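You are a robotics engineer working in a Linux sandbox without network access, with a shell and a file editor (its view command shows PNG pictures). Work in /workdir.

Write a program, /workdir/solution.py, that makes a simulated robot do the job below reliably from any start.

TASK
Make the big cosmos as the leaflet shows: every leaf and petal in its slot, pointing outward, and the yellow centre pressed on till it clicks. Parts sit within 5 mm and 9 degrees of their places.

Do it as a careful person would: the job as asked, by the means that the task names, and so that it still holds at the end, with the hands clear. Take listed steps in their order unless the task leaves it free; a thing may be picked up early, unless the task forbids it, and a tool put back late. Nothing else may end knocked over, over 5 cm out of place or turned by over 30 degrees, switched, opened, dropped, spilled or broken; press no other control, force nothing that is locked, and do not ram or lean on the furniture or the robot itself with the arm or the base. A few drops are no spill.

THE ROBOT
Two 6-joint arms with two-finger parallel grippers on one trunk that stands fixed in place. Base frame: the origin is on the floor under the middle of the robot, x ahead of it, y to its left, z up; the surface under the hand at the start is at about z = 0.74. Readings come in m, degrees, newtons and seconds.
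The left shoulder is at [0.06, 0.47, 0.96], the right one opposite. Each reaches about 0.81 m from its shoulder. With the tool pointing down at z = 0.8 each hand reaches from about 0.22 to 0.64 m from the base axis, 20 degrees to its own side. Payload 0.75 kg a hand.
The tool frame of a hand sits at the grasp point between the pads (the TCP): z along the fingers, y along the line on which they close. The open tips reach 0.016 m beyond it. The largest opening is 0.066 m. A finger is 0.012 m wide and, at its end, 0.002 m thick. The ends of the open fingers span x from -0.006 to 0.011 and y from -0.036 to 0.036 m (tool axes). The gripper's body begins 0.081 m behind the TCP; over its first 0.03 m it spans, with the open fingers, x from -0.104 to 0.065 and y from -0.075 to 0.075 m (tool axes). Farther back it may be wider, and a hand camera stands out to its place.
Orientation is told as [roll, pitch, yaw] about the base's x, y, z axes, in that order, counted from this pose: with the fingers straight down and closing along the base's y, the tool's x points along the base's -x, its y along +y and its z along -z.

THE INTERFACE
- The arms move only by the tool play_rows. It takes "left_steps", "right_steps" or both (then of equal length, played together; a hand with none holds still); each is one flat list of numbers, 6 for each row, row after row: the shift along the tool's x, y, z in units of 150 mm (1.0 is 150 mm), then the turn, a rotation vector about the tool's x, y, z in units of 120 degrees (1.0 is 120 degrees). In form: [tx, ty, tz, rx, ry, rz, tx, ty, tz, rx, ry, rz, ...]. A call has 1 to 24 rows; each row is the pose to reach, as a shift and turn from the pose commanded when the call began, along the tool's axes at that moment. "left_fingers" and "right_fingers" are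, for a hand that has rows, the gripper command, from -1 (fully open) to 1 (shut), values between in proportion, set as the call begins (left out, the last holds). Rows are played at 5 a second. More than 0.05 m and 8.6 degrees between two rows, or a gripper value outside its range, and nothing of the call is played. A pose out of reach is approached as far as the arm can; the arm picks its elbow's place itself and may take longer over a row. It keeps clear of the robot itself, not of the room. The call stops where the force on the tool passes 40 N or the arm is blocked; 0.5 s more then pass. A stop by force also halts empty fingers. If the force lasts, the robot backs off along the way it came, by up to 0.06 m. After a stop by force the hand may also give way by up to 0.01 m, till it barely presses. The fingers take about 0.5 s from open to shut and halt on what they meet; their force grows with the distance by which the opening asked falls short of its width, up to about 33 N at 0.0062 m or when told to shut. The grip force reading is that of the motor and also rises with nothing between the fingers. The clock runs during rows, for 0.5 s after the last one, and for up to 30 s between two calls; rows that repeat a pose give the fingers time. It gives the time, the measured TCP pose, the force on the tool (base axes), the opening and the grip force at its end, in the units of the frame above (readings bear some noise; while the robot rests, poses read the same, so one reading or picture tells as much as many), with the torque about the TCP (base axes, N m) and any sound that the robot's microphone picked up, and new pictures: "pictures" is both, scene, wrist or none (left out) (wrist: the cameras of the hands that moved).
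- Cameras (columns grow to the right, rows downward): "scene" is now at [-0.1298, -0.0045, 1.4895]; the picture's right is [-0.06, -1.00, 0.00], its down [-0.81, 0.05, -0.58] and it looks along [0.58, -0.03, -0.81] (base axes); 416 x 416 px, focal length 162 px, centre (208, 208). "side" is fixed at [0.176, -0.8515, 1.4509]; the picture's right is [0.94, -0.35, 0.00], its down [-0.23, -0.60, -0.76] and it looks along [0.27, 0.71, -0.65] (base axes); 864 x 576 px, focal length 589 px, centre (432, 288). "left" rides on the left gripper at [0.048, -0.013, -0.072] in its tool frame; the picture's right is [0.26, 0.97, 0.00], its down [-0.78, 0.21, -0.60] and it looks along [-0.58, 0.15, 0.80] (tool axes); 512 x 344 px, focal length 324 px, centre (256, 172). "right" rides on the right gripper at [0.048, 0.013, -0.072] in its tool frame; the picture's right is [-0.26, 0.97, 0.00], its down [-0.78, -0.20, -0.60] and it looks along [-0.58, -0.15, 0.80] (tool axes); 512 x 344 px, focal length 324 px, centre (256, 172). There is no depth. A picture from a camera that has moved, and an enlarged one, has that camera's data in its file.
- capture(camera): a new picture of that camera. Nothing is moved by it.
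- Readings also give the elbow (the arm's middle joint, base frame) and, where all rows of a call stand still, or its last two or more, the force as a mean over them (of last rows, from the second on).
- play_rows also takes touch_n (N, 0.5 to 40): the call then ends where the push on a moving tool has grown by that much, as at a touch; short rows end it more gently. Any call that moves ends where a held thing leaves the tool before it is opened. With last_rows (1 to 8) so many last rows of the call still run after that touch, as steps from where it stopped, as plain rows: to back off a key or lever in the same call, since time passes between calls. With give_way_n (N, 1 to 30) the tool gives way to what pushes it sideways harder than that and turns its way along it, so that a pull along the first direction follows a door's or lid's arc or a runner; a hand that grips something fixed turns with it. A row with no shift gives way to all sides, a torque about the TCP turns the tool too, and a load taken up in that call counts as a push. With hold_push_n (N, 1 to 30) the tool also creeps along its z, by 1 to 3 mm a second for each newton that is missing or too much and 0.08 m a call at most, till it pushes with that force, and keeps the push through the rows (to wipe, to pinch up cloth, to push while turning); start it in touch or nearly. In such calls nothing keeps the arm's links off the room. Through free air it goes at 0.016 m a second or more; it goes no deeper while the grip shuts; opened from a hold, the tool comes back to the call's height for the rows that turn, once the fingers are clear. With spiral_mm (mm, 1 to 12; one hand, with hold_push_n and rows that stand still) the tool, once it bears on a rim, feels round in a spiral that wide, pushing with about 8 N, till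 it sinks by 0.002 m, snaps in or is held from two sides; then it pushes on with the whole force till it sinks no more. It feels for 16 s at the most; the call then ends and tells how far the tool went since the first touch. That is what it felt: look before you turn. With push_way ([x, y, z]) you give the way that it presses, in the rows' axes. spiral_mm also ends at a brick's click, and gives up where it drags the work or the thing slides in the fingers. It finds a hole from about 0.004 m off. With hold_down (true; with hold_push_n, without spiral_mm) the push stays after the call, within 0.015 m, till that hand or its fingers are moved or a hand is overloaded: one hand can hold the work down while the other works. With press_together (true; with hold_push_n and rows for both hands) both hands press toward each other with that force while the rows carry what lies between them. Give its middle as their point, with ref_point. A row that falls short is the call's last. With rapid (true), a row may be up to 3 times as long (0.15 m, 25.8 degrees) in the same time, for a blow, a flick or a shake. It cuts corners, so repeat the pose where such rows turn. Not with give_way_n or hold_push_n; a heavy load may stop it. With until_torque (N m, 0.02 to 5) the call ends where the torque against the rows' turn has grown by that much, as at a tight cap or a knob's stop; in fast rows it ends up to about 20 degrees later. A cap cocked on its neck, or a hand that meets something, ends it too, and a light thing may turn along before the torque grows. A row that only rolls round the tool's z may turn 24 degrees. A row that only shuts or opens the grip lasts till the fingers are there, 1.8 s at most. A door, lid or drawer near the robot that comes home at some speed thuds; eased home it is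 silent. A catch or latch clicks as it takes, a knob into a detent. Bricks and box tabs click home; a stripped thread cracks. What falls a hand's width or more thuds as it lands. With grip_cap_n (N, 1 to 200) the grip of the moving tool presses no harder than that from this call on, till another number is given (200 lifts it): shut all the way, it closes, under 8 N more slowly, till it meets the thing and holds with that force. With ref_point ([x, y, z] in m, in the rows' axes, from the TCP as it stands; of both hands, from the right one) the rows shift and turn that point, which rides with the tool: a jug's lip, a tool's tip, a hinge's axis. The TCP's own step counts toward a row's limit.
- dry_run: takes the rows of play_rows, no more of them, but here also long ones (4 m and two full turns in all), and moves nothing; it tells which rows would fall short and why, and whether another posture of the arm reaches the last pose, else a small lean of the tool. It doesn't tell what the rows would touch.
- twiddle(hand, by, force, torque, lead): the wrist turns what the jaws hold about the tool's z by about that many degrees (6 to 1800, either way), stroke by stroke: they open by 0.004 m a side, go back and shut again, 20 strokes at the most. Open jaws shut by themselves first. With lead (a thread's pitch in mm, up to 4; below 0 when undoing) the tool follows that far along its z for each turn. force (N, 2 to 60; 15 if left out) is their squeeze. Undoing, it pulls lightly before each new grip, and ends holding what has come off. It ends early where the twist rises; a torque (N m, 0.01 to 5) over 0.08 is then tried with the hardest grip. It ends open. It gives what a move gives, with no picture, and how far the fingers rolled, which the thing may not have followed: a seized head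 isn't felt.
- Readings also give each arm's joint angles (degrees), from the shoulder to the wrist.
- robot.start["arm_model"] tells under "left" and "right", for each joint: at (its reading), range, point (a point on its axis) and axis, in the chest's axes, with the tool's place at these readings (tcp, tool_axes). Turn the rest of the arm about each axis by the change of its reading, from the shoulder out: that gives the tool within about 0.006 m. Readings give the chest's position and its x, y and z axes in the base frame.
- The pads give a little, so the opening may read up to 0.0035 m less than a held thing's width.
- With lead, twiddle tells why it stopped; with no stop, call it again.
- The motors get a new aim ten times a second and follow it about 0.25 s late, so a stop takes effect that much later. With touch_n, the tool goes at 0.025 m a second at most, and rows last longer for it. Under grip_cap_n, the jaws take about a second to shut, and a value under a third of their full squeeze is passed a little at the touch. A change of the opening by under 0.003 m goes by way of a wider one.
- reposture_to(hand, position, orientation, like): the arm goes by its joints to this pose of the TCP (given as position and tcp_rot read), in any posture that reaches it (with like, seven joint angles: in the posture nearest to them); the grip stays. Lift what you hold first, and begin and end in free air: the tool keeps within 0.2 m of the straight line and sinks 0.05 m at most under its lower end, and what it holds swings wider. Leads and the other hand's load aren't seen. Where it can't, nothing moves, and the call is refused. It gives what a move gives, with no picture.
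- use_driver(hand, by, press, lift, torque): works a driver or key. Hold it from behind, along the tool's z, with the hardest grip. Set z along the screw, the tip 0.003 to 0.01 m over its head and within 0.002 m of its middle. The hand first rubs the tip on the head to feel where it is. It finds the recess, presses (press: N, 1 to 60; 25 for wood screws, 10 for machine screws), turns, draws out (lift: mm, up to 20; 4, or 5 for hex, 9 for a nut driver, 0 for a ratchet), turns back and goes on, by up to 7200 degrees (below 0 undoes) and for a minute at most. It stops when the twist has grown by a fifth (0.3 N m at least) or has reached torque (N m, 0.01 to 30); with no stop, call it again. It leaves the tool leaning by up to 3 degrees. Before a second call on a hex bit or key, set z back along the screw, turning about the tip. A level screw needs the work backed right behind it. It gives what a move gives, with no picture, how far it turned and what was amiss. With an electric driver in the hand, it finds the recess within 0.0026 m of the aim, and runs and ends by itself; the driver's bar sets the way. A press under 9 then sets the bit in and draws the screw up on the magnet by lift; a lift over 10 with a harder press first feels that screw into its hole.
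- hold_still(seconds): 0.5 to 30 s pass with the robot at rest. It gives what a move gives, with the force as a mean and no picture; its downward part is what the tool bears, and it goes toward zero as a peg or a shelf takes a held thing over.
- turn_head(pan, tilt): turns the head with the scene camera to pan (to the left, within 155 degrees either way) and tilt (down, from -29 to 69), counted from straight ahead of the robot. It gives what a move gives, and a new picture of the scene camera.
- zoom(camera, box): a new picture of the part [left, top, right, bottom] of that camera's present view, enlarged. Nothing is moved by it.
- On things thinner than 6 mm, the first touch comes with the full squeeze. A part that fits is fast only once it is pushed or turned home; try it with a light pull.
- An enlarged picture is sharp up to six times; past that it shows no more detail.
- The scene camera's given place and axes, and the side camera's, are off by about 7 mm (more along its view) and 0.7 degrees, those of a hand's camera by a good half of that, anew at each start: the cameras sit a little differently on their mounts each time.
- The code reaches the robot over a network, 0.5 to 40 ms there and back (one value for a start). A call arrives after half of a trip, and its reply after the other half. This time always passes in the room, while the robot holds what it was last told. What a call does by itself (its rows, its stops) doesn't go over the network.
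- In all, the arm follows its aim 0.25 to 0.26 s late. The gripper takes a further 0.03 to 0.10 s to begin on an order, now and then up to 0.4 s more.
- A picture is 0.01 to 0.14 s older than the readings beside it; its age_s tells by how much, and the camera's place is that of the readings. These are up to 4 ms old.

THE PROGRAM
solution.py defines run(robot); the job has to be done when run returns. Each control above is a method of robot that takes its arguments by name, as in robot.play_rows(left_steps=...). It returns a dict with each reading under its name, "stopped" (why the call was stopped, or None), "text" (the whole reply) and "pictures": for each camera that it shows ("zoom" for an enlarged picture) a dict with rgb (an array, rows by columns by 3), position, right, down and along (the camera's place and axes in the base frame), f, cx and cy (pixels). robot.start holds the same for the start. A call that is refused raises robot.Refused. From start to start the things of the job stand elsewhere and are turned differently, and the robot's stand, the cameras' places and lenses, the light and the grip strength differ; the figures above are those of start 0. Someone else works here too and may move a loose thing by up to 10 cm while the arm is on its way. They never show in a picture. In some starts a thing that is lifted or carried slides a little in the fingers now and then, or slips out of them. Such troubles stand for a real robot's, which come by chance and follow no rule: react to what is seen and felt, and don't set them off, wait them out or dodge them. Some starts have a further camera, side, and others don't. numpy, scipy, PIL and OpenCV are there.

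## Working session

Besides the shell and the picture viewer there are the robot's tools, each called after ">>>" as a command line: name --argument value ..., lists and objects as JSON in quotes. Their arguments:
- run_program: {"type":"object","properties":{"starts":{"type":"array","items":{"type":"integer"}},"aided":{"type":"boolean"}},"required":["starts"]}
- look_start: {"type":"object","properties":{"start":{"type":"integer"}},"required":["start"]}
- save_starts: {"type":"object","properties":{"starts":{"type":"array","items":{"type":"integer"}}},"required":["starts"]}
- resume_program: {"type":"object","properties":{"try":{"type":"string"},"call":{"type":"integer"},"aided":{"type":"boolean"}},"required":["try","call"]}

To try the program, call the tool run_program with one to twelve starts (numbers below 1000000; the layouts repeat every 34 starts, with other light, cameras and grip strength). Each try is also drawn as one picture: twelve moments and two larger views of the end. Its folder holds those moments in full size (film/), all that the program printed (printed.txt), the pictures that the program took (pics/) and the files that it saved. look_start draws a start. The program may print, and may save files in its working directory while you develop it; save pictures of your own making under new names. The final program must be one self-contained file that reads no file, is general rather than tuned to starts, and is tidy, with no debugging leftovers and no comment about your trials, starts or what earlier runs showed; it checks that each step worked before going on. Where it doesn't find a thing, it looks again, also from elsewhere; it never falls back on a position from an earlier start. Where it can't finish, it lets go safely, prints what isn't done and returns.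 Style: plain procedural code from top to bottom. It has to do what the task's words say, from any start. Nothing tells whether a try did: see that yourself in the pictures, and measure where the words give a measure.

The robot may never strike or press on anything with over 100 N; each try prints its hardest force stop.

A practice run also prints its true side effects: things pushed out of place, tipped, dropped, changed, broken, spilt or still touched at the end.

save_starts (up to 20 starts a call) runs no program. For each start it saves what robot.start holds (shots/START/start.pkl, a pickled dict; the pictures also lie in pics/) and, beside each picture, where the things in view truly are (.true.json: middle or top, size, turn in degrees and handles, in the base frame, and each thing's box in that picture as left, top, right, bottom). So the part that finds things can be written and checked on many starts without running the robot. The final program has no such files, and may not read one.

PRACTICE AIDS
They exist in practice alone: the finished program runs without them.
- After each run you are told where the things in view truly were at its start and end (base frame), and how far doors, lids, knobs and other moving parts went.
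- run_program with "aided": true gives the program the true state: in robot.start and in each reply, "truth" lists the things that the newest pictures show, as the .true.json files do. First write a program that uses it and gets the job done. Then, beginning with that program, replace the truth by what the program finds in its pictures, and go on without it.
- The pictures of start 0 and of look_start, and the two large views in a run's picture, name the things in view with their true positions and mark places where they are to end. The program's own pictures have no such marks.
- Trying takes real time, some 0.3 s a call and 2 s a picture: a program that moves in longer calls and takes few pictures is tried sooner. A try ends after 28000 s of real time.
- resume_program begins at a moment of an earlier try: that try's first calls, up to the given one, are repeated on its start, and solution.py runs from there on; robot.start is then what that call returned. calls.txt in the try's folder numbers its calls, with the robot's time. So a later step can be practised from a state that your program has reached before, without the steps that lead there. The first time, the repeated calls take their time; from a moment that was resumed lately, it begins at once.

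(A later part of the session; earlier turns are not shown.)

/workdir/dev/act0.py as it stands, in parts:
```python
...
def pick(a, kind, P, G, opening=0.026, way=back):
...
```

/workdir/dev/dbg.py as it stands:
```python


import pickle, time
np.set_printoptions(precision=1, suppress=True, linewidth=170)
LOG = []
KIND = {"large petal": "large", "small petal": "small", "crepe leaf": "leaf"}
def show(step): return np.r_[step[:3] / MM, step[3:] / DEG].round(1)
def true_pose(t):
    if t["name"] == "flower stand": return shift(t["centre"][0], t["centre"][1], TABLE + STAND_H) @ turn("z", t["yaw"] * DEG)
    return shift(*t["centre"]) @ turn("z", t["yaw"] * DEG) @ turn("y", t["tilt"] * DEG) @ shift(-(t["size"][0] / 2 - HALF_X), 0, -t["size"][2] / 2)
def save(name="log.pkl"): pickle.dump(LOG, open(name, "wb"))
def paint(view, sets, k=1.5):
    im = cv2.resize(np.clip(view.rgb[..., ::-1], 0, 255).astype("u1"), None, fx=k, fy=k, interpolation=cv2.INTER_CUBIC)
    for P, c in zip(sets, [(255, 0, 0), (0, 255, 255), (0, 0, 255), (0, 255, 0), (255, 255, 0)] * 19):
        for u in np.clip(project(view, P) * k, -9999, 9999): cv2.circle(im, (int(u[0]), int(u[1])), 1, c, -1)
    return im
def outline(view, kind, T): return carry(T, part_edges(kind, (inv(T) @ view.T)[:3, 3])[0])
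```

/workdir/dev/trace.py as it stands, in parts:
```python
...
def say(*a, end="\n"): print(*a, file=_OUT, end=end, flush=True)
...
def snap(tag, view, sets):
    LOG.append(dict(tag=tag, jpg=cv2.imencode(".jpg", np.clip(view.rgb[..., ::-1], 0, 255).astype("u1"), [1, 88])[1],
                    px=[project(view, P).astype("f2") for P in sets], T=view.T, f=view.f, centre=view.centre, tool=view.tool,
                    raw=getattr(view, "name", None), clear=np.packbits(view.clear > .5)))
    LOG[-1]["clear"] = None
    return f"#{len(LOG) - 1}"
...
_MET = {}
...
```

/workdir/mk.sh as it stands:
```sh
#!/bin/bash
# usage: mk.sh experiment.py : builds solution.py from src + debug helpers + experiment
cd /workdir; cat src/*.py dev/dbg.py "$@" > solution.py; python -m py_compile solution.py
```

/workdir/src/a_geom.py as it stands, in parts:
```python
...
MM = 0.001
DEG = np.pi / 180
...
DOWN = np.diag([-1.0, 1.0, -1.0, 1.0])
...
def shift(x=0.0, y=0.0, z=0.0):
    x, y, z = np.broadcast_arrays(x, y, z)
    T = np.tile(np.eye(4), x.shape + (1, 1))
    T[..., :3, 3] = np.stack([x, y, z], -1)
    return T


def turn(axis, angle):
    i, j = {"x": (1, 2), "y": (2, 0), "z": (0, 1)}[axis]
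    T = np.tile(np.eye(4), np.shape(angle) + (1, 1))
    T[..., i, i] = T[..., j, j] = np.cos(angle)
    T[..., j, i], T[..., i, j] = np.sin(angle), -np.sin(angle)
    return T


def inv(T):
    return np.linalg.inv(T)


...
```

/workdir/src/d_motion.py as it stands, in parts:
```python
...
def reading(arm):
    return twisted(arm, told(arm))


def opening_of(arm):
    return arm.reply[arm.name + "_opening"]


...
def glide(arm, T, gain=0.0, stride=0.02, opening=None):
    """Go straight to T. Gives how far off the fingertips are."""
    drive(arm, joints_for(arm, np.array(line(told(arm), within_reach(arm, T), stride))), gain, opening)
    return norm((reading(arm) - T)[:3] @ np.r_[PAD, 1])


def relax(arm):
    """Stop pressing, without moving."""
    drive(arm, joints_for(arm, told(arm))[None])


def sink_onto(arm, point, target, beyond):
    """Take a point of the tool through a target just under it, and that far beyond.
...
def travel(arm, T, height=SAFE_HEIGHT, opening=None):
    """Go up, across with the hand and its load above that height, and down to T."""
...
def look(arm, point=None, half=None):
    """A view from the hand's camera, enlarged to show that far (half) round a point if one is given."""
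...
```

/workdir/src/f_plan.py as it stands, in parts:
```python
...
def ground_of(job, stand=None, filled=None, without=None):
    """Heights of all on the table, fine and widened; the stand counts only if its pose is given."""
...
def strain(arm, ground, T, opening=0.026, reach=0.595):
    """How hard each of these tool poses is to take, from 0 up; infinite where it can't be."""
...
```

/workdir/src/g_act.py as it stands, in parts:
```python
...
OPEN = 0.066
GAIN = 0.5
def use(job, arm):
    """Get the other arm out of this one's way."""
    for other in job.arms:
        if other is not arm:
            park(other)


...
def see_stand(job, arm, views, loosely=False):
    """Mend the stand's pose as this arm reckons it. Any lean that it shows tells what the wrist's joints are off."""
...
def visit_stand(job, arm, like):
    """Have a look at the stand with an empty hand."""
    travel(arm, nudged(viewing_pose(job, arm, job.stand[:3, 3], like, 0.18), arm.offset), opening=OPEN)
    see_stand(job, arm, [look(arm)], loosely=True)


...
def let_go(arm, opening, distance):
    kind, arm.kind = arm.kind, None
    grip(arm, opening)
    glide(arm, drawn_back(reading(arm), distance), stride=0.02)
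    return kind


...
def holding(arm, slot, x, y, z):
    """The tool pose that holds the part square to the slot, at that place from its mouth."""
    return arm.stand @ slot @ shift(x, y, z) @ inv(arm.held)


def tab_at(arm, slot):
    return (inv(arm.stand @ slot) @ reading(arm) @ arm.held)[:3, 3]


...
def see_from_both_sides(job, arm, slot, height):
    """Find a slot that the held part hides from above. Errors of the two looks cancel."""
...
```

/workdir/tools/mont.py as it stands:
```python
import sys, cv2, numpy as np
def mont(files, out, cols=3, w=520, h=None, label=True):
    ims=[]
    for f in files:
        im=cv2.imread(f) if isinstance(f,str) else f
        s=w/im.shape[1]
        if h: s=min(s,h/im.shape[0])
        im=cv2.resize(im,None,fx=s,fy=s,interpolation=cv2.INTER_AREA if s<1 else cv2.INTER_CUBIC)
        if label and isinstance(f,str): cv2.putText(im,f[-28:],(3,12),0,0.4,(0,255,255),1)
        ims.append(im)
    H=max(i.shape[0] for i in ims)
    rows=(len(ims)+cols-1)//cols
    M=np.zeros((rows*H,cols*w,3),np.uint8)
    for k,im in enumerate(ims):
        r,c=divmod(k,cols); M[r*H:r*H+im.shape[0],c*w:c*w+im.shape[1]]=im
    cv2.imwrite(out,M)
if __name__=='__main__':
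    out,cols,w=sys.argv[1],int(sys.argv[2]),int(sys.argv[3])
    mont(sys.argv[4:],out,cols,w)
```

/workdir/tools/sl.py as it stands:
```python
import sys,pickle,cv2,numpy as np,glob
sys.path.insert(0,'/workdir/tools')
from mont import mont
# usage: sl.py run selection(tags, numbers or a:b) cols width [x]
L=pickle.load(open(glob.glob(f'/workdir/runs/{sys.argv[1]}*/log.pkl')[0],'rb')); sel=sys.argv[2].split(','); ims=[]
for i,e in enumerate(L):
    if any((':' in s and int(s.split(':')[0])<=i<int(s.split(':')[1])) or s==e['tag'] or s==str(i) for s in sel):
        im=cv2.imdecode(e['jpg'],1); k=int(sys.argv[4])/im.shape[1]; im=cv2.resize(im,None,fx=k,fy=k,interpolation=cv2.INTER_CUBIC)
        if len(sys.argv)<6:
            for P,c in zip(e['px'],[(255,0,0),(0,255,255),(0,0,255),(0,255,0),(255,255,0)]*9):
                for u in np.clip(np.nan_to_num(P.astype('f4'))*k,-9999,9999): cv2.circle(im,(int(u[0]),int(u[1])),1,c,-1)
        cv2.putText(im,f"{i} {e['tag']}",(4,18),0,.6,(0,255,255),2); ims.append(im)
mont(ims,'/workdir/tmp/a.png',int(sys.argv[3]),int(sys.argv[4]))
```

>>> run_program --starts '[0,1,2]'

```text
start 0: the program ran to its end; ended at 177 s after 102 calls; force stops 0; side effects: none; picture: runs/023_start0/film.png
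truly, at the start (base frame, m): flower stand middle [0.524, 0.013, 0.816], turned -68.0 degrees; large petal middle [0.315, 0.1, 0.742], turned 3.0 degrees; large petal middle [0.337, 0.349, 0.749], turned -4.0 degrees; large petal middle [0.355, 0.258, 0.767], turned -4.0 degrees; large petal middle [0.35, 0.188, 0.767], turned -4.0 degrees; large petal middle [0.544, 0.373, 0.767], turned -11.0 degrees; large petal middle [0.531, 0.305, 0.767], turned -11.0 degrees; large petal middle [0.519, 0.236, 0.767], turned -11.0 degrees; large petal middle [0.506, 0.167, 0.767], turned -11.0 degrees; small petal middle [0.364, -0.033, 0.742], turned -122.0 degrees; small petal middle [0.606, -0.144, 0.742], turned -1.0 degrees; small petal middle [0.317, -0.189, 0.752], turned -5.0 degrees; small petal middle [0.34, -0.291, 0.772], turned 0.0 degrees; small petal middle [0.445, -0.173, 0.742], turned 81.0 degrees; crepe leaf middle [0.453, -0.274, 0.77], turned -1.0 degrees; crepe leaf middle [0.375, -0.478, 0.742], turned -61.0 degrees
truly, at the end (base frame, m): flower stand middle [0.406, -0.03, 0.816], turned -38.0 degrees; large petal middle [0.315, 0.1, 0.742], turned 3.0 degrees; large petal middle [0.337, 0.349, 0.749], turned -4.0 degrees; large petal middle [0.355, 0.258, 0.767], turned -4.0 degrees; large petal middle [0.35, 0.188, 0.767], turned -4.0 degrees; large petal middle [0.544, 0.373, 0.767], turned -11.0 degrees; large petal middle [0.531, 0.305, 0.767], turned -11.0 degrees; large petal middle [0.519, 0.236, 0.767], turned -11.0 degrees; large petal middle [0.506, 0.167, 0.767], turned -11.0 degrees; small petal middle [0.384, -0.373, 0.752], turned 29.0 degrees; small petal middle [0.606, -0.144, 0.742], turned -1.0 degrees; small petal middle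 [0.317, -0.189, 0.752], turned -5.0 degrees; small petal middle [0.34, -0.291, 0.772], turned 0.0 degrees; small petal middle [0.445, -0.173, 0.742], turned 81.0 degrees; crepe leaf middle [0.453, -0.274, 0.771], turned -1.0 degrees; crepe leaf middle [0.375, -0.478, 0.742], turned -61.0 degrees

start 1: the program ran to its end; ended at 322 s after 165 calls; force stops 0; side effects: none; picture: runs/023_start1/film.png
truly, at the start (base frame, m): flower stand middle [0.445, 0.056, 0.816], turned 81.0 degrees; large petal middle [0.34, 0.436, 0.767], turned -1.0 degrees; large petal middle [0.338, 0.366, 0.767], turned -1.0 degrees; large petal middle [0.337, 0.296, 0.767], turned -1.0 degrees; large petal middle [0.335, 0.226, 0.767], turned -1.0 degrees; large petal middle [0.565, 0.51, 0.742], turned 93.0 degrees; large petal middle [0.525, 0.399, 0.742], turned -149.0 degrees; large petal middle [0.478, 0.294, 0.767], turned -1.0 degrees; large petal middle [0.483, 0.2, 0.752], turned -175.0 degrees; small petal middle [0.311, 0.135, 0.742], turned -13.0 degrees; small petal middle [0.34, -0.115, 0.752], turned 155.0 degrees; small petal middle [0.316, 0.046, 0.742], turned -56.0 degrees; small petal middle [0.608, -0.173, 0.742], turned 88.0 degrees; small petal middle [0.34, -0.373, 0.742], turned 51.0 degrees; crepe leaf middle [0.58, 0.01, 0.742], turned -94.0 degrees; crepe leaf middle [0.507, -0.411, 0.742], turned -123.0 degrees
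truly, at the end (base frame, m): flower stand middle [0.334, 0.078, 0.816], turned 99.0 degrees; large petal middle [0.34, 0.436, 0.767], turned -1.0 degrees; large petal middle [0.338, 0.366, 0.767], turned -1.0 degrees; large petal middle [0.337, 0.296, 0.767], turned -1.0 degrees; large petal middle [0.335, 0.226, 0.767], turned -1.0 degrees; large petal middle [0.565, 0.51, 0.742], turned 93.0 degrees; large petal middle [0.525, 0.399, 0.742], turned -149.0 degrees; large petal middle [0.478, 0.294, 0.767], turned -1.0 degrees; large petal middle [0.482, 0.203, 0.752], turned -175.0 degrees; small petal middle [0.487, 0.461, 0.752], turned -151.0 degrees; small petal middle [0.34, -0.115, 0.752], turned 155.0 degrees; small petal middle [0.422, 0.412, 0.752], turned -30.0 degrees; small petal middle [0.608, -0.173, 0.742], turned 88.0 degrees; small petal middle [0.34, -0.373, 0.742], turned 51.0 degrees; crepe leaf middle [0.58, 0.01, 0.742], turned -94.0 degrees; crepe leaf middle [0.507, -0.411, 0.742], turned -123.0 degrees
something is in the left hand's way

start 2: the program ran to its end; ended at 175 s after 103 calls; force stops 0; side effects: none; picture: runs/023_start2/film.png
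truly, at the start (base frame, m): flower stand middle [0.55, 0.044, 0.816], turned -150.0 degrees; large petal middle [0.354, 0.487, 0.752], turned -51.0 degrees; large petal middle [0.393, 0.356, 0.767], turned -2.0 degrees; large petal middle [0.39, 0.286, 0.767], turned -2.0 degrees; large petal middle [0.388, 0.216, 0.767], turned -2.0 degrees; large petal middle [0.492, 0.448, 0.742], turned 166.0 degrees; large petal middle [0.624, 0.376, 0.767], turned 0.0 degrees; large petal middle [0.624, 0.306, 0.767], turned 0.0 degrees; large petal middle [0.625, 0.236, 0.767], turned 0.0 degrees; small petal middle [0.348, 0.048, 0.742], turned -50.0 degrees; small petal middle [0.353, -0.179, 0.752], turned -48.0 degrees; small petal middle [0.486, -0.124, 0.742], turned -47.0 degrees; small petal middle [0.596, -0.386, 0.742], turned -5.0 degrees; small petal middle [0.395, -0.365, 0.752], turned 114.0 degrees; crepe leaf middle [0.526, -0.282, 0.752], turned 149.0 degrees; crepe leaf middle [0.631, -0.111, 0.742], turned 36.0 degrees
truly, at the end (base frame, m): flower stand middle [0.491, 0.143, 0.816], turned -149.0 degrees; large petal middle [0.354, 0.487, 0.752], turned -51.0 degrees; large petal middle [0.392, 0.357, 0.767], turned -3.0 degrees; large petal middle [0.389, 0.288, 0.767], turned -3.0 degrees; large petal middle [0.438, 0.515, 0.742], turned 60.0 degrees; large petal middle [0.492, 0.448, 0.742], turned 166.0 degrees; large petal middle [0.624, 0.376, 0.767], turned 0.0 degrees; large petal middle [0.624, 0.306, 0.767], turned 0.0 degrees; large petal middle [0.625, 0.236, 0.767], turned 0.0 degrees; small petal middle [0.348, 0.048, 0.742], turned -50.0 degrees; small petal middle [0.353, -0.179, 0.752], turned -48.0 degrees; small petal middle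 [0.486, -0.124, 0.742], turned -47.0 degrees; small petal middle [0.596, -0.386, 0.742], turned -5.0 degrees; small petal middle [0.395, -0.365, 0.752], turned 114.0 degrees; crepe leaf middle [0.526, -0.282, 0.752], turned 149.0 degrees; crepe leaf middle [0.631, -0.111, 0.742], turned 36.0 degrees
```

```bash
cd /workdir; for s in 0 1 2; do echo == $s; awk '/centre/{p=1} p' runs/023_start$s/dev.txt | cut -c1-600; done
```

```text
== 0
[189s/103] TAKE right centre [ 503. -348.] tilt1 grip 13[-0.9  0.5  4. ] askew0 cost0.20 w0.501 see #9 [0.99] [-2. -1.  9.  0.  0. -0.] fol #10 1.0 [ 1.  1. -1. -0.  0. -0.] fol #11 1.0 [ 1.  1. -0.  0.  0. -0.] at [ 0.7 -0.4  0.6] shut37.7 held #12 1.0 13[-2.5  0.6  2.3] d [-0.3  0.8 -1.2  0. ]  
[217s/134] INSERT centre 0 w0.530 held #13 1.0  d [ 0.   0.  -0.1 -0. ]  stand #14 0.97 tr1.94 [ 0.9 -0.   0.2  0.1] tw[3.  0.3 2. ] held #15 0.88  d [ 0.1  0.  -0.2  0. ]  stand #17 0.93  [-0.2 -0.1 -0.5 -0.1]  held #18 1.0  d [-0.1 -0.1  0.2  0. ]  stand #19 0.95  [-0.3  0.1  0.5 -0. ]  held #20 1.0  d [-0.  0.  0. -0.]  stand #21 0.99  [ 0.2 -0.1 -0.4  0.1]  held #22 1.0  d [ 0.  -0.  -0.1 -0. ]  stand #23 0.99  [-0.1 -0.2 -0.6  0.1]  held #24 1.0  d [ 0.   0.  -0.  -0.1]  stand #25 0.98  [-0.1  0.6  0.2 -0. ]  
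 keys ['stopped', 'text', 'time_s', 'left_position', 'left_tcp_rot', 'left_force', 'left_wrist_torque', 'left_opening', 'left_grip_force', 'left_joint angles', 'left_elbow', 'right_position', 'right_tcp_rot', 'right_force', 'right_wrist_torque', 'right_opening', 'right_grip_force', 'right_joint angles', 'right_elbow', "right joints allow a turn about the tool's z of", 'chest position', 'chest axes', 'head pan, tilt', 'pictures'] [ 1.9 -1.5  6. ]
sunk [-0.8  1.6 -0. ] 1x 
      [[ ['heard: snap'] aim [  57.3   35.6   67.6  -15.4   65.6 -126.3] lag [-0.1 -1.2  1.2  0.4 -1.1  0.9] sag [ 0.  -1.6  1.3 -0.2 -1.4  0.6] ]] 
 0.008 [-0.7  1.7 -5.6] ['right_position: [0.4015, -0.0281, 0.9066]', 'right_tcp_rot: [1.9, 18.0, -170.1]', 'right_force: [3.0, 7.0, 4.9]', 'right_wrist_torque: [-0.5, -0.14, -0.06]', 'right_opening: 0.0377', 'right_grip_force: 32.9', 'heard: snap']
held #26 1.0  d [-0.   0.  -0.  -0.2]  
 0.012 [-0.8  1.6 -5.8] ['right_position: [0.4015, -0.0282, 0.9064]', 'right_tcp_rot: [1.2, 18.4, -170.3]', 'right_force: [1.4, 2.2, 9.8]', 'right_wrist_torque: [-0.24, 0.03, -0.05]', 'right_opening: 0.0377', 'right_grip_force: 32.8']
held #27 1.0  d [ 0.   0.1 -0.2 -0.2]  
 0.016 [-0.9  1.6 -5.8] ['right_position: [0.4015, -0.0281, 0.9062]', 'right_tcp_rot: [0.8, 18.6, -170.5]', 'right_force: [-0.9, -2.7, 11.5]', 'right_wrist_torque: [-0.28, -0.01, -0.06]', 'right_opening: 0.0377', 'right_grip_force: 32.7']
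held #28 1.0  d [-0.   0.  -0.1 -0.2]  
 0.02 [-1.   1.6 -5.8] ['right_position: [0.4014, -0.0281, 0.906]', 'right_tcp_rot: [0.4, 19.4, -170.8]', 'right_force: [-1.5, -1.0, 15.4]', 'right_wrist_torque: [-0.21, 0.05, -0.11]', 'right_opening: 0.0377', 'right_grip_force: 32.9']
held #29 1.0  d [ 0.   0.1 -0.2 -0.3]  
 0.025 [-1.1  1.6 -5.9] ['right_position: [0.4014, -0.0282, 0.9056]', 'right_tcp_rot: [-0.4, 19.9, -171.1]', 'right_force: [-5.6, -7.2, 15.7]', 'right_wrist_torque: [-0.06, -0.05, -0.03]', 'right_opening: 0.0377', 'right_grip_force: 32.7']
held #30 1.0  d [ 0.   0.1 -0.4 -0.3]  
 0.03 [-3.1  1.4 -7.7] ['right_position: [0.4029, -0.027, 0.9035]', 'right_tcp_rot: [-0.9, 20.2, -171.0]', 'right_force: [-7.1, -11.6, 16.4]', 'right_wrist_torque: [-0.17, 0.0, -0.12]', 'right_opening: 0.0377', 'right_grip_force: 32.9']
held #31 1.0  d [-0.3  0.1 -1.9 -0.4]  
 0.035 [-3.   1.3 -8.2] ['right_position: [0.4033, -0.0268, 0.9011]', 'right_tcp_rot: [-1.2, 21.3, -171.0]', 'right_force: [-7.3, -8.9, 20.4]', 'right_wrist_torque: [-0.31, 0.04, -0.12]', 'right_opening: 0.0372', 'right_grip_force: 32.0']
held #32 1.0  d [-0.   0.  -2.4 -0.6]  stand #33 0.93  [0.8 1.3 0.7 0.4]  SEAT #34 1.0 [ 0.8 -0.8  9.5  0.1 -0.3  0.1][ 0.8 -0.8  9.5  0.1 -0.3  0.1]

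[291s/177] END 
== 1
[398s/242] TAKE right centre [ 466. -132.] tilt0 grip -24[ 1.6 -0.9  4. ] askew0 cost0.33 w0.504 see #23 [0.98] [-1.  4.  5.  0.  0.  0.] fol #24 0.86 [-4.  5. -0. -1. -4.  4.] fol #25 0.83 [ 0.  1. -2. -3. -1. -1.] at [ 0.6  0.5 -0. ] shut37.3 held #26 0.78 -25[ 1.6 -1.9  3.2] d [ 0.3  0.9 -1.2  1.5]  
[435s/280] INSERT centre 0 w0.540 held #27 0.76  d [ 0.   0.2 -0.   0.1]  stand #28 0.86 tr1.63 [ 3.1 -2.8 -1.9 -0.2] tw[1.6 0.1 0.9] held #29 0.76  d [ 0.8 -0.2  2.1  5.7]  stand #31 0.89  [ 0.9 -0.1  0.5  0.2]  held #32 0.86  d [-0.8  0.1 -2.1 -5.9]  stand #33 0.87  [ 0.4  1.   0.4 -0. ]  held #34 0.76  d [ 0.  -0.  -0.2  0.2]  stand #35 0.78  [-0.4 -1.3 -0.9  0.1]  held #36 0.84  d [ 0.3  0.2 -0.4  0.1]  stand #37 0.81  [-0.1  0.1 -0.  -0.1]  held #38 0.86  d [ 0.1 -0.1  0.   0. ]  stand #39 0.88  [ 0.  -0.2 -0.1  0.2]  
 keys ['stopped', 'text', 'time_s', 'left_position', 'left_tcp_rot', 'left_force', 'left_wrist_torque', 'left_opening', 'left_grip_force', 'left_joint angles', 'left_elbow', 'right_position', 'right_tcp_rot', 'right_force', 'right_wrist_torque', 'right_opening', 'right_grip_force', 'right_joint angles', 'right_elbow', "right joints allow a turn about the tool's z of", 'chest position', 'chest axes', 'head pan, tilt', 'pictures'] [-0.3  0.2  8.4]
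sunk [ 0.9 -0.3  1.1] 1x 
 0.008 [ 3.3 -1.4 -0.5] ['right_position: [0.3378, 0.0918, 0.9142]', 'right_tcp_rot: [-2.3, -29.8, 61.0]', 'right_force: [2.0, 5.6, 9.8]', 'right_wrist_torque: [-0.08, 0.06, -0.01]', 'right_opening: 0.0374', 'right_grip_force: 32.6']
held #40 0.72  d [ 1.2 -0.2 -1.3 10.3]  
 0.012 [2.3 0.5 0.3] ['right_position: [0.3351, 0.0895, 0.914]', 'right_tcp_rot: [-2.0, -40.0, 61.2]', 'right_force: [2.7, 4.3, 5.2]', 'right_wrist_torque: [-0.06, 0.07, 0.0]', 'right_opening: 0.0374', 'right_grip_force: 32.4']
held #41 0.75  d [-0.  -0.   0.   0.4]  
 0.016 [ 4.  -0.8 -0.5] ['right_position: [0.3363, 0.0907, 0.9131]', 'right_tcp_rot: [-1.6, -41.3, 61.1]', 'right_force: [0.2, 0.0, 8.3]', 'right_wrist_torque: [0.06, 0.07, -0.02]', 'right_opening: 0.0374', 'right_grip_force: 32.1']
held #42 0.8  d [ 1.7  0.1 -2.3  6.9]  
 0.02 [ 5.7 -0.4 -3.6] ['right_position: [0.3366, 0.0928, 0.909]', 'right_tcp_rot: [-0.7, -48.4, 60.9]', 'right_force: [3.1, 6.6, 9.8]', 'right_wrist_torque: [-0.03, 0.06, -0.05]', 'right_opening: 0.0375', 'right_grip_force: 32.8']
held #43 0.8  d [ 1.7  1.  -5.4  8. ]  
      [[ [] aim [ 64.4  34.3  92.1 -82.7   2.4  86.3] lag [  0.1   1.6   1.9 -35.3   0.1  35.3] sag [-0.  -0.6  0.7 -0.2 -1.   0.5] ]] 
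 0.025 [ 5.   1.8 -5.5] ['right_position: [0.3376, 0.0942, 0.9046]', 'right_tcp_rot: [3.7, -55.5, 57.8]', 'right_force: [2.0, 6.4, 8.5]', 'right_wrist_torque: [-0.01, 0.01, -0.1]', 'right_opening: 0.0375', 'right_grip_force: 32.8']
held #44 0.62  d [ 0.9 -0.5 -3.5  8.1]  
      [[ ["right hand out of reach, approached as far as the arm can: row 3 (row 3: the arm can't take that pose from this posture; short by 0.005 m and 1.0 degrees)"] aim [  64.    35.9   96.6 -170.9   13.4  176.4] lag [   0.1    3.2    5.8 -117.    12.9  118.6] sag [-0.  -0.6  0.7 -0.2 -1.   0.5] ]] 
 0.03 [ 1.5  2.7 -4.6] ['right_position: [0.3378, 0.0937, 0.9043]', 'right_tcp_rot: [5.5, -56.1, 56.8]', 'right_force: [2.6, 6.3, 5.2]', 'right_wrist_torque: [-0.08, -0.01, -0.06]', 'right_opening: 0.0371', 'right_grip_force: 32.4', "right hand out of reach, approached as far as the arm can: row 3 (row 3: the arm can't take that pose from this posture; short by 0.005 m and 1.0 degrees)"]
held #45 0.55  d [-0.2  0.2 -0.1  0.1]  
      [[ ["right hand out of reach, approached as far as the arm can: row 3 (row 3: the arm can't take that pose from this posture; short by 0.005 m and 1.0 degrees)"] aim [  64.2   36.5   96.7 -172.5   14.3  178.2] lag [   0.4    3.9    5.5 -112.5   13.8  113.9] sag [-0.  -0.6  0.7 -0.2 -1.   0.5] ]] 
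 0.035 [-0.5  3.3 -7.2] ['right_position: [0.3375, 0.0916, 0.9015]', 'right_tcp_rot: [6.1, -55.7, 56.0]', 'right_force: [1.3, 4.5, 8.7]', 'right_wrist_torque: [-0.14, 0.17, 0.01]', 'right_opening: 0.0371', 'right_grip_force: 32.2', "right hand out of reach, approached as far as the arm can: row 3 (row 3: the arm can't take that pose from this posture; short by 0.005 m and 1.0 degrees)"]
held #46 0.72  d [ 2.4  0.3 -1.1 -7.6]  
      [[ [] aim [  63.8   32.    91.9  119.8    0.6 -115.2] lag [  -0.1   -0.7    0.6  172.3   -0.  -172. ] sag [-0.  -0.6  0.7 -0.2 -1.   0.5] ]] 
      [[ ['heard: thud'] aim [  63.8   32.    91.9  119.8    0.6 -115.2] lag [  -0.1   -1.5   -0.2  176.1   -0.3 -174.9] sag [-0.  -0.6  0.7 -0.2 -1.   0.5] ]] 
      [[ [] aim [  63.8   24.7  101.6 -122.9    0.1  126.7] lag [ -0.1  -2.6   0.1 -69.7  -1.3  70.9] sag [-0.  -0.6  0.7 -0.2 -1.   0.5] ]] 
      [[ [] aim [  63.8   24.7  101.6 -122.9    0.1  126.7] lag [ -0.5  -2.4  -0.  -63.1  -1.7  64. ] sag [-0.  -0.6  0.7 -0.2 -1.   0.5] ]] stand #47 0.23  [ 1.1  1.2 -1.3 -0.1]  SEAT #48 0.22 [1000.6  999.2 1000.6   56.9   58.8   57.3][1000.6  999.2 1000.6   56.9   58.8   57.3]

      [[ [] aim [ 64.2  23.5 101.  -22.1   3.5  25.2] lag [ -0.4  -2.9  -0.7  20.6  -1.4 -19.8] sag [-0.  -0.6  0.7 -0.2 -1.   0.5] ]] 
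      [[ [] aim [ 64.   23.5 101.  -22.1   3.1  25.2] lag [ -0.6  -2.8  -0.8  23.   -1.4 -22.8] sag [-0.  -0.6  0.7 -0.2 -1.   0.5] ]] 
      [[ [] aim [-39.6 -10.6 114.2  -0.9  74.6  -0.2] lag [-0.3  2.6 -1.5  2.3 -0.8 -1.4] sag [-0.  -0.6  0.7 -0.2 -1.   0.5] ]] 
[516s/322] END 
== 2
[172s/91] TAKE left centre [334. -22.] tilt0 grip -0f[0. 0. 4.] askew0 cost0.24 w0.561 see #9 [0.84] [ 6.  2. -4. -0.  0. -0.] fol #10 0.57 [ 2. -3. 11. -0. -0.  0.] fol #11 0.98 [ 0. -0. -0. -0. -0.  0.] at [-0.9  0.6 -0.8] shut37.4 held #12 0.94 -1f[-0.  -0.9  5. ] d [ 0.7 -0.7  0.3 -0.1]  
[207s/129] INSERT centre 0 w0.539 held #13 0.88  d [ 0.2 -0.  -0.2 -0. ]  stand #14 0.96 tr2.03 [-5.8 -1.2 -1.9 -0. ] tw[ 1.2  0.6 -1.6] held #15 0.8  d [ 0.1 -0.  -0.3 -0.1]  stand #17 0.93  [ 0.3  0.2 -0.2  0.1]  held #18 0.97  d [-0.1  0.   0.3 -0. ]  stand #19 0.95  [-0.3  0.4  0.4  0. ]  held #20 0.88  d [ 0.1  0.  -0.  -0.1]  stand #21 0.96  [ 0.3 -0.3 -0.5 -0. ]  held #22 0.94  d [-0.1 -0.1  0.1 -0. ]  stand #23 0.98  [-0.2 -0.2 -0.1  0. ]  held #24 0.97  d [ 0.1  0.  -0.2  0. ]  stand #25 0.93  [ 0.6 -0.1  0.2  0. ]  
 keys ['stopped', 'text', 'time_s', 'left_position', 'left_tcp_rot', 'left_force', 'left_wrist_torque', 'left_opening', 'left_grip_force', 'left_joint angles', 'left_elbow', 'right_position', 'right_tcp_rot', 'right_force', 'right_wrist_torque', 'right_opening', 'right_grip_force', 'right_joint angles', 'right_elbow', "left joints allow a turn about the tool's z of", 'chest position', 'chest axes', 'head pan, tilt', 'pictures'] [-1.1  0.8  9. ]
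sunk [2.2 1.2 3.5] 6x 
      [[ ['heard: snap'] aim [ -36.8   38.8   60.8   -0.7   78.4 -126.6] lag [-0.   0.   0.8  0.7 -0.6 -0.5] sag [ 0.  -1.   0.6  0.3 -1.  -0.2] ]] 
 0.008 [ 2.2 -0.9 -6.4] ['left_position: [0.4887, 0.1437, 0.911]', 'left_tcp_rot: [-1.0, 2.4, 89.6]', 'left_force: [1.1, -0.8, 6.0]', 'left_wrist_torque: [-0.17, 0.1, -0.01]', 'left_opening: 0.0374', 'left_grip_force: 26.9', 'heard: snap']
held #26 0.85  d [-0.   0.1  0.  -0. ]  
 0.012 [ 2.3 -0.8 -6.6] ['left_position: [0.4889, 0.1437, 0.9109]', 'left_tcp_rot: [-1.1, 2.4, 89.6]', 'left_force: [3.7, -3.2, 11.7]', 'left_wrist_torque: [0.05, 0.39, -0.03]', 'left_opening: 0.0374', 'left_grip_force: 27.1']
held #27 0.88  d [-0.  0.  0. -0.]  
 0.016 [ 2.4 -0.7 -6.7] ['left_position: [0.489, 0.1437, 0.9107]', 'left_tcp_rot: [-1.4, 2.6, 89.6]', 'left_force: [-1.4, -0.2, 14.5]', 'left_wrist_torque: [0.13, 0.35, 0.01]', 'left_opening: 0.0374', 'left_grip_force: 26.8']
held #28 0.94  d [-0.   0.1 -0.1 -0. ]  
 0.02 [ 2.5 -0.6 -6.8] ['left_position: [0.489, 0.1437, 0.9105]', 'left_tcp_rot: [-1.8, 2.9, 89.8]', 'left_force: [-1.6, 0.9, 15.2]', 'left_wrist_torque: [0.06, 0.35, -0.1]', 'left_opening: 0.0374', 'left_grip_force: 26.9']
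held #29 0.88  d [-0.1  0.1 -0.1 -0. ]  
 0.025 [ 2.5 -0.5 -6.8] ['left_position: [0.4891, 0.1437, 0.9103]', 'left_tcp_rot: [-2.1, 3.1, 89.8]', 'left_force: [-6.3, 3.2, 15.1]', 'left_wrist_torque: [0.09, 0.19, 0.02]', 'left_opening: 0.0377', 'left_grip_force: 26.8']
held #30 0.79  d [-0.1  0.1 -0.3 -0. ]  
 0.03 [ 2.8 -0.3 -6.8] ['left_position: [0.4894, 0.1435, 0.91]', 'left_tcp_rot: [-2.5, 3.3, 89.8]', 'left_force: [-6.1, 4.9, 24.2]', 'left_wrist_torque: [0.19, 0.41, 0.01]', 'left_opening: 0.0377', 'left_grip_force: 26.6']
held #31 0.85  d [ 0.1  0.1 -0.4 -0. ]  
      [[ [] aim [ -36.5   40.    64.2   -0.9   73.5 -126.6] lag [ 0.2  2.6  1.2  0.6 -1.6 -0.4] sag [ 0.  -1.   0.6  0.3 -1.  -0.2] ]] 
 0.035 [ 3.8  0.2 -7. ] ['left_position: [0.4903, 0.1432, 0.9093]', 'left_tcp_rot: [-2.8, 3.8, 89.7]', 'left_force: [-11.9, 9.5, 23.6]', 'left_wrist_torque: [0.07, 0.18, 0.02]', 'left_opening: 0.0374', 'left_grip_force: 27.4']
held #32 0.85  d [-0.2  0.  -0.5 -0.1]  stand #33 0.96  [ 1.1 -0.4  0.1 -0.2]  SEAT #34 1.0 [ 1.   1.9 10.1  0.3 -0.2 -0.3][ 1.   1.9 10.1  0.3 -0.2 -0.3]

[285s/175] END 
```

```bash
cd /workdir; python tools/sl.py 023_start1 23,25,26,29,30,31,38,40,42 3 512
```

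```text
(no output)
```

View /workdir/tmp/a.png

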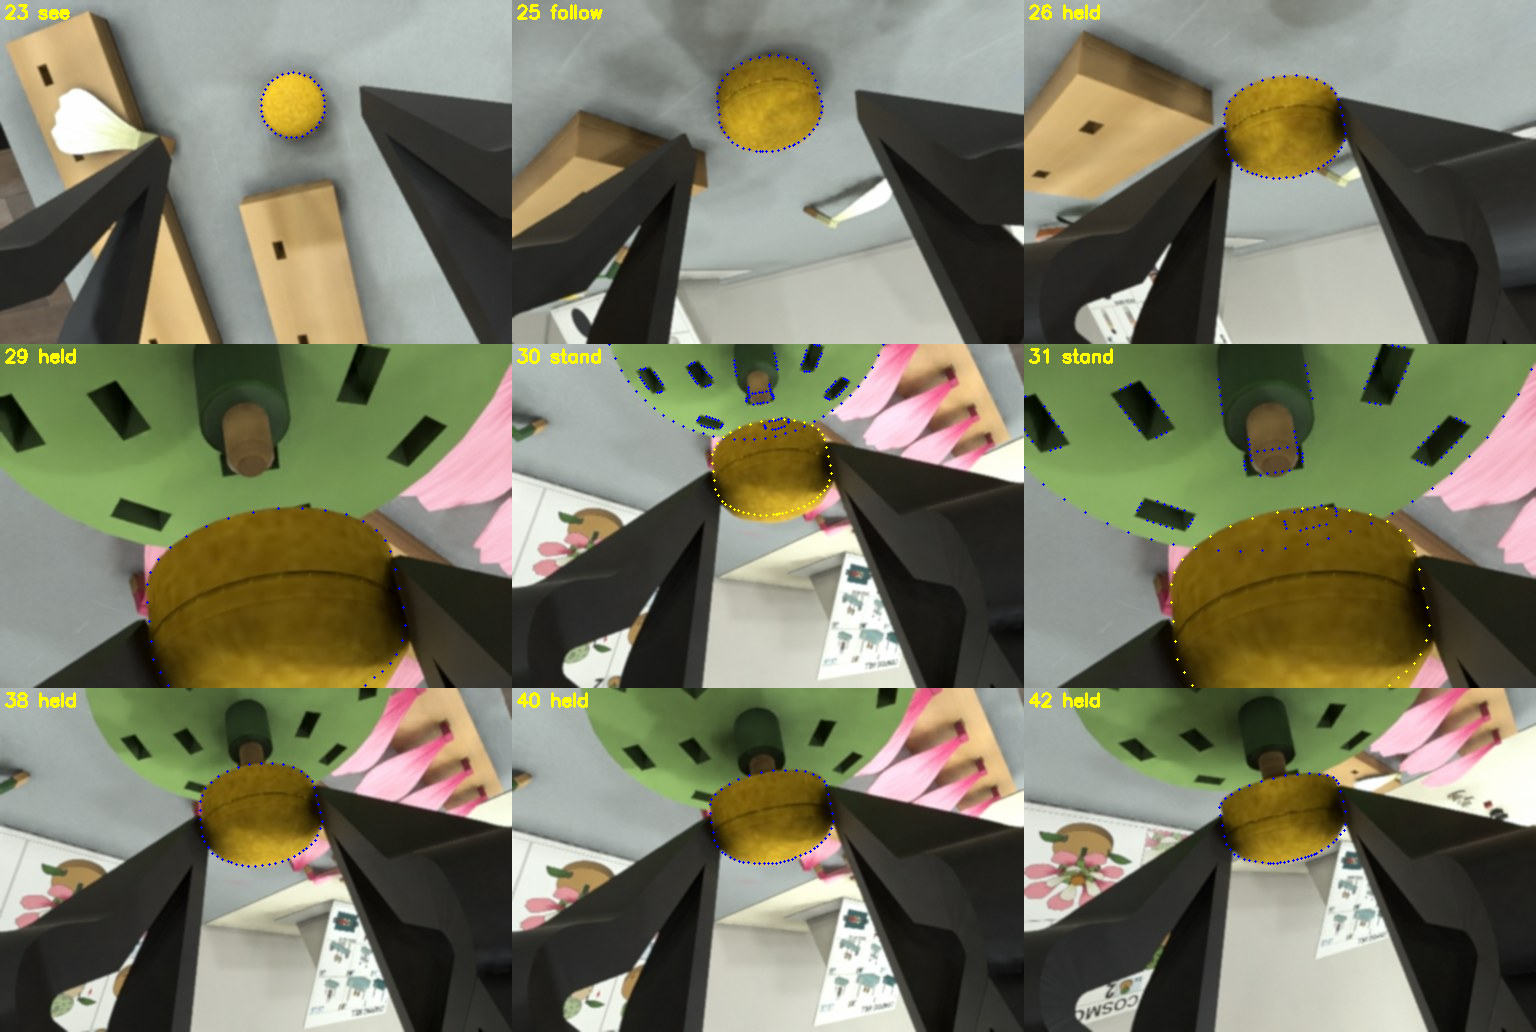

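```bash
cd /workdir; python tools/sl.py 023_start0 12,15,17,26,34,35 3 512; cp tmp/a.png tmp/b.png;  python tools/sl.py 023_start2 12,15,17,26,34,35 3 512; python -c "
import cv2,numpy as np
cv2.imwrite('tmp/a.png',np.vstack([cv2.imread('tmp/b.png'),cv2.imread('tmp/a.png')]))"
```

```text
(no output)
```

View /workdir/tmp/a.png

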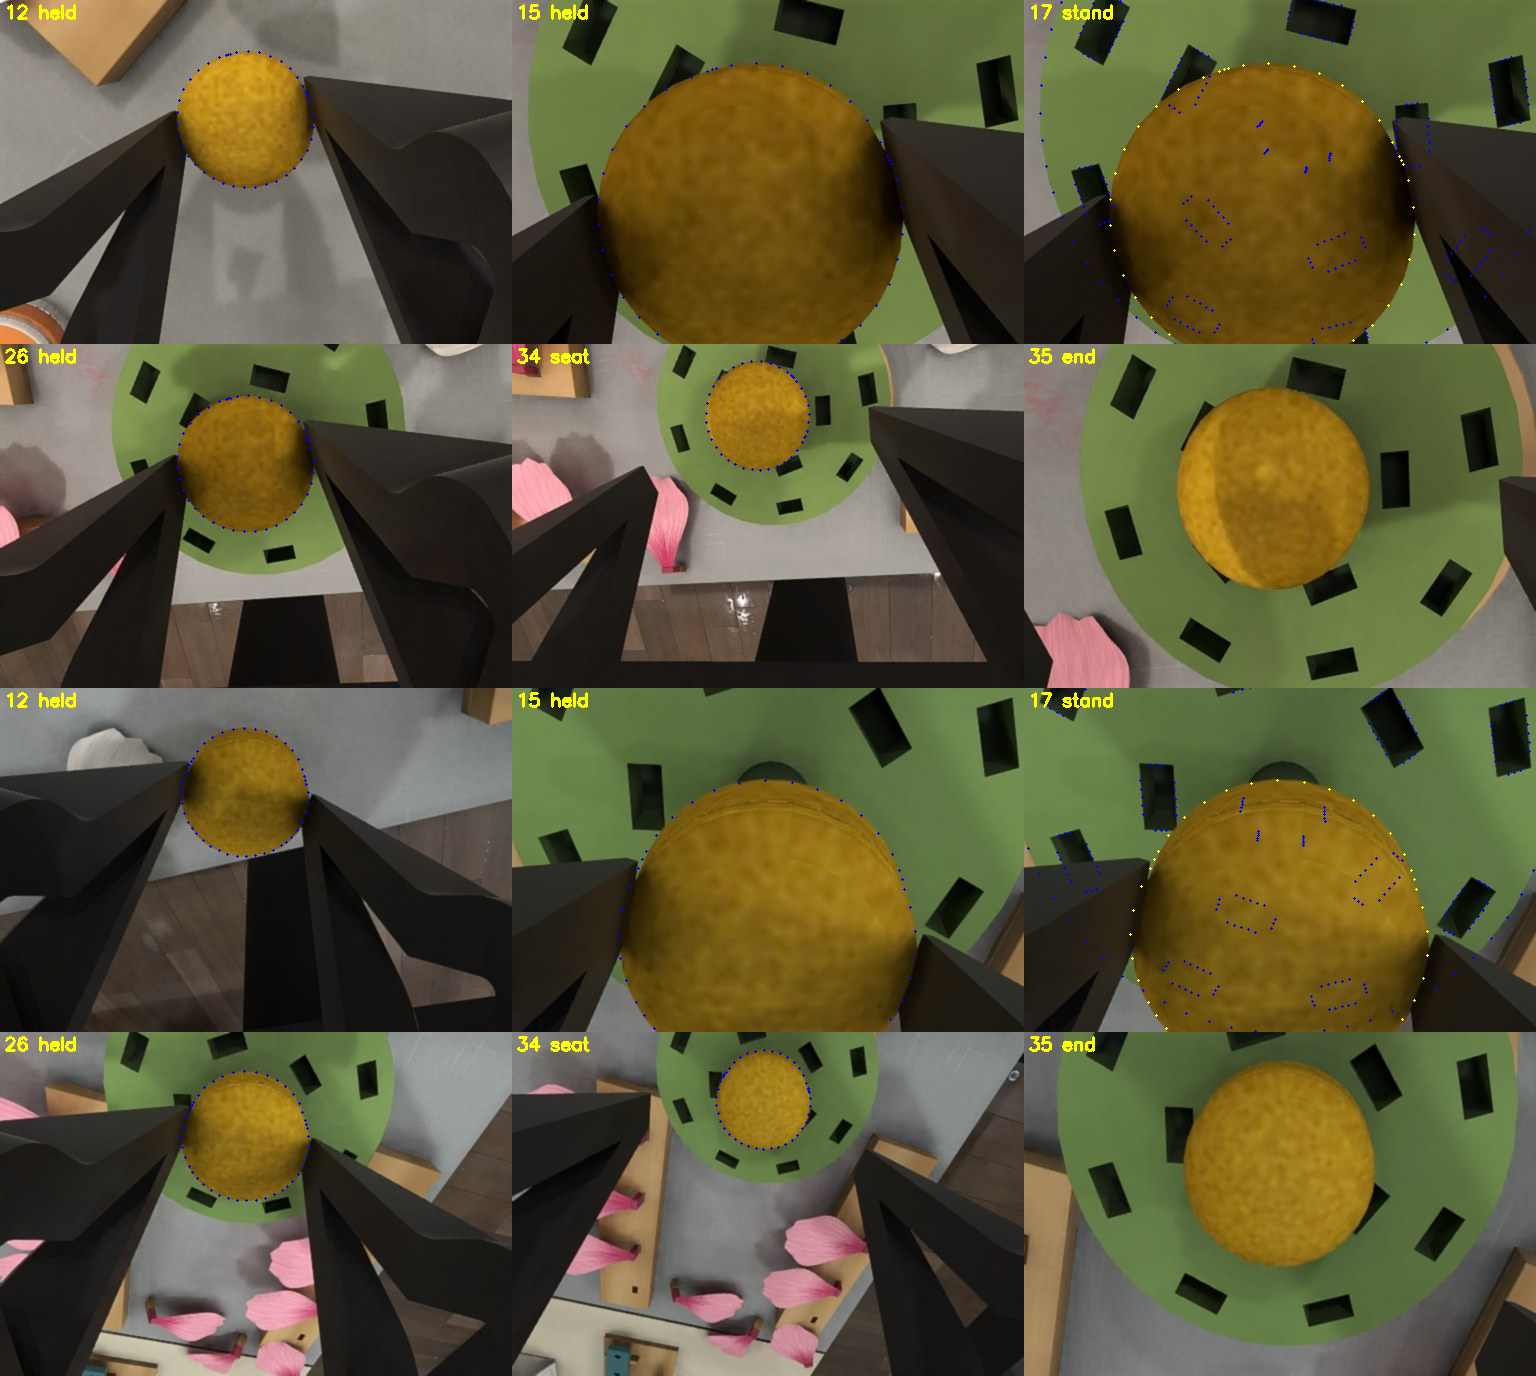

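```bash
cd /workdir; cat > dev/e13.py <<'EOF'
def phase_of(job): return None if job.filled["centre"].all() else "centre"
def _txt(arm): return [l for l in arm.reply["text"].split("\n") if l.startswith(("heard", arm.name + "_force"))]
def _views(job, arm, tag):
    for yaw, lean in ((0, 10), (0, -20), (0, -40), (60, -40), (-60, -40), (120, -30), (180, 0), (180, -30)):
        base = np.arctan2(*(arm.stand[:2, 3] - arm.shoulder[:2])[::-1])
        R = turn("z", base + yaw * DEG) @ turn("y", lean * DEG) @ DOWN
        T = R.copy(); T[:3, 3] = arm.stand[:3, 3] + [0, 0, 0.03] - 0.13 * (R @ turn("y", -33 * DEG))[:3, 2] - R[:3, :3] @ arm.mount[:3, 3]
        if not np.isfinite(strain(arm, ground_of(job, job.stand), T[None], 0.066)[0]): continue
        travel(arm, T, opening=OPEN)
        views = [look(arm), look(arm, arm.stand[:3, 3] + [0, 0, 0.02], 0.035)]
        see_stand(job, arm, views[:1], loosely=True); see_stand(job, arm, views)
        v = views[1]; snap(tag, v, []); LOG[-1].update(cam=inv(_MET["S"]) @ v.T, rgb=v.rgb.astype("u1"), clear=v.clear > .5)
_take = take
def take(job, pick):
    if pick.part.kind == "centre" and not _MET.get("peg"):
        _MET["peg"] = 1; use(job, pick.arm); visit_stand(job, pick.arm, reading(pick.arm)); _views(job, pick.arm, "peg")
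    _take(job, pick)
def press_on(job, arm, slot):
    glide(arm, holding(arm, slot, 0, 0, 0.03), GAIN)
    see_from_both_sides(job, arm, slot, 0.02)
    for height in (0.016, 0.008):
        glide(arm, holding(arm, slot, 0, 0, height), GAIN)
    _MET["slot"] = slot
    sink_onto(arm, arm.held[:3, 3], (arm.stand @ slot @ shift(0, 0, -0.002))[:3, 3], 0.005)
    for depth in (0.008, 0.012):
        glide(arm, holding(arm, slot, 0, 0, -depth), stride=0.003)
        say("\n", depth, tab_at(arm, slot) / MM, _txt(arm))
    relax(arm)
    let_go(arm, opening_of(arm) + 0.012, 0.04)
    job.filled["centre"][0] = True
    _views(job, arm, "dome")
EOF
./mk.sh dev/trace.py dev/e13.py
```

```text
(no output)
```

>>> run_program --starts '[0,2]'

```text
start 0: the program ran to its end; ended at 197 s after 110 calls; force stops 0; side effects: none; picture: runs/024_start0/film.png
truly, at the start (base frame, m): flower stand middle [0.524, 0.013, 0.816], turned -68.0 degrees; large petal middle [0.315, 0.1, 0.742], turned 3.0 degrees; large petal middle [0.337, 0.349, 0.749], turned -4.0 degrees; large petal middle [0.355, 0.258, 0.767], turned -4.0 degrees; large petal middle [0.35, 0.188, 0.767], turned -4.0 degrees; large petal middle [0.544, 0.373, 0.767], turned -11.0 degrees; large petal middle [0.531, 0.305, 0.767], turned -11.0 degrees; large petal middle [0.519, 0.236, 0.767], turned -11.0 degrees; large petal middle [0.506, 0.167, 0.767], turned -11.0 degrees; small petal middle [0.364, -0.033, 0.742], turned -122.0 degrees; small petal middle [0.606, -0.144, 0.742], turned -1.0 degrees; small petal middle [0.317, -0.189, 0.752], turned -5.0 degrees; small petal middle [0.34, -0.291, 0.772], turned 0.0 degrees; small petal middle [0.445, -0.173, 0.742], turned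 81.0 degrees; crepe leaf middle [0.453, -0.274, 0.77], turned -1.0 degrees; crepe leaf middle [0.375, -0.478, 0.742], turned -61.0 degrees
truly, at the end (base frame, m): flower stand middle [0.407, -0.029, 0.816], turned -38.0 degrees; large petal middle [0.315, 0.1, 0.742], turned 3.0 degrees; large petal middle [0.337, 0.349, 0.749], turned -4.0 degrees; large petal middle [0.355, 0.258, 0.767], turned -4.0 degrees; large petal middle [0.35, 0.188, 0.767], turned -4.0 degrees; large petal middle [0.544, 0.373, 0.767], turned -11.0 degrees; large petal middle [0.531, 0.305, 0.767], turned -11.0 degrees; large petal middle [0.519, 0.236, 0.767], turned -11.0 degrees; large petal middle [0.506, 0.167, 0.767], turned -11.0 degrees; small petal middle [0.383, -0.373, 0.752], turned 30.0 degrees; small petal middle [0.606, -0.144, 0.742], turned -1.0 degrees; small petal middle [0.317, -0.189, 0.752], turned -5.0 degrees; small petal middle [0.34, -0.291, 0.772], turned 0.0 degrees; small petal middle [0.445, -0.173, 0.742], turned 81.0 degrees; crepe leaf middle [0.453, -0.274, 0.771], turned -1.0 degrees; crepe leaf middle [0.375, -0.478, 0.742], turned -61.0 degrees

start 2: the program ran to its end; ended at 241 s after 134 calls; force stops 0; side effects: none; picture: runs/024_start2/film.png
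truly, at the start (base frame, m): flower stand middle [0.55, 0.044, 0.816], turned -150.0 degrees; large petal middle [0.354, 0.487, 0.752], turned -51.0 degrees; large petal middle [0.393, 0.356, 0.767], turned -2.0 degrees; large petal middle [0.39, 0.286, 0.767], turned -2.0 degrees; large petal middle [0.388, 0.216, 0.767], turned -2.0 degrees; large petal middle [0.492, 0.448, 0.742], turned 166.0 degrees; large petal middle [0.624, 0.376, 0.767], turned 0.0 degrees; large petal middle [0.624, 0.306, 0.767], turned 0.0 degrees; large petal middle [0.625, 0.236, 0.767], turned 0.0 degrees; small petal middle [0.348, 0.048, 0.742], turned -50.0 degrees; small petal middle [0.353, -0.179, 0.752], turned -48.0 degrees; small petal middle [0.486, -0.124, 0.742], turned -47.0 degrees; small petal middle [0.596, -0.386, 0.742], turned -5.0 degrees; small petal middle [0.395, -0.365, 0.752], turned 114.0 degrees; crepe leaf middle [0.526, -0.282, 0.752], turned 149.0 degrees; crepe leaf middle [0.631, -0.111, 0.742], turned 36.0 degrees
truly, at the end (base frame, m): flower stand middle [0.492, 0.142, 0.816], turned -148.0 degrees; large petal middle [0.354, 0.487, 0.752], turned -51.0 degrees; large petal middle [0.393, 0.356, 0.767], turned -3.0 degrees; large petal middle [0.39, 0.286, 0.767], turned -3.0 degrees; large petal middle [0.44, 0.516, 0.742], turned 60.0 degrees; large petal middle [0.492, 0.448, 0.742], turned 166.0 degrees; large petal middle [0.624, 0.376, 0.767], turned 0.0 degrees; large petal middle [0.624, 0.306, 0.767], turned 0.0 degrees; large petal middle [0.625, 0.236, 0.767], turned 0.0 degrees; small petal middle [0.348, 0.048, 0.742], turned -50.0 degrees; small petal middle [0.353, -0.179, 0.752], turned -48.0 degrees; small petal middle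 [0.486, -0.124, 0.742], turned -47.0 degrees; small petal middle [0.596, -0.386, 0.742], turned -5.0 degrees; small petal middle [0.395, -0.365, 0.752], turned 114.0 degrees; crepe leaf middle [0.526, -0.282, 0.752], turned 149.0 degrees; crepe leaf middle [0.631, -0.111, 0.742], turned 36.0 degrees
something is in the left hand's way
```

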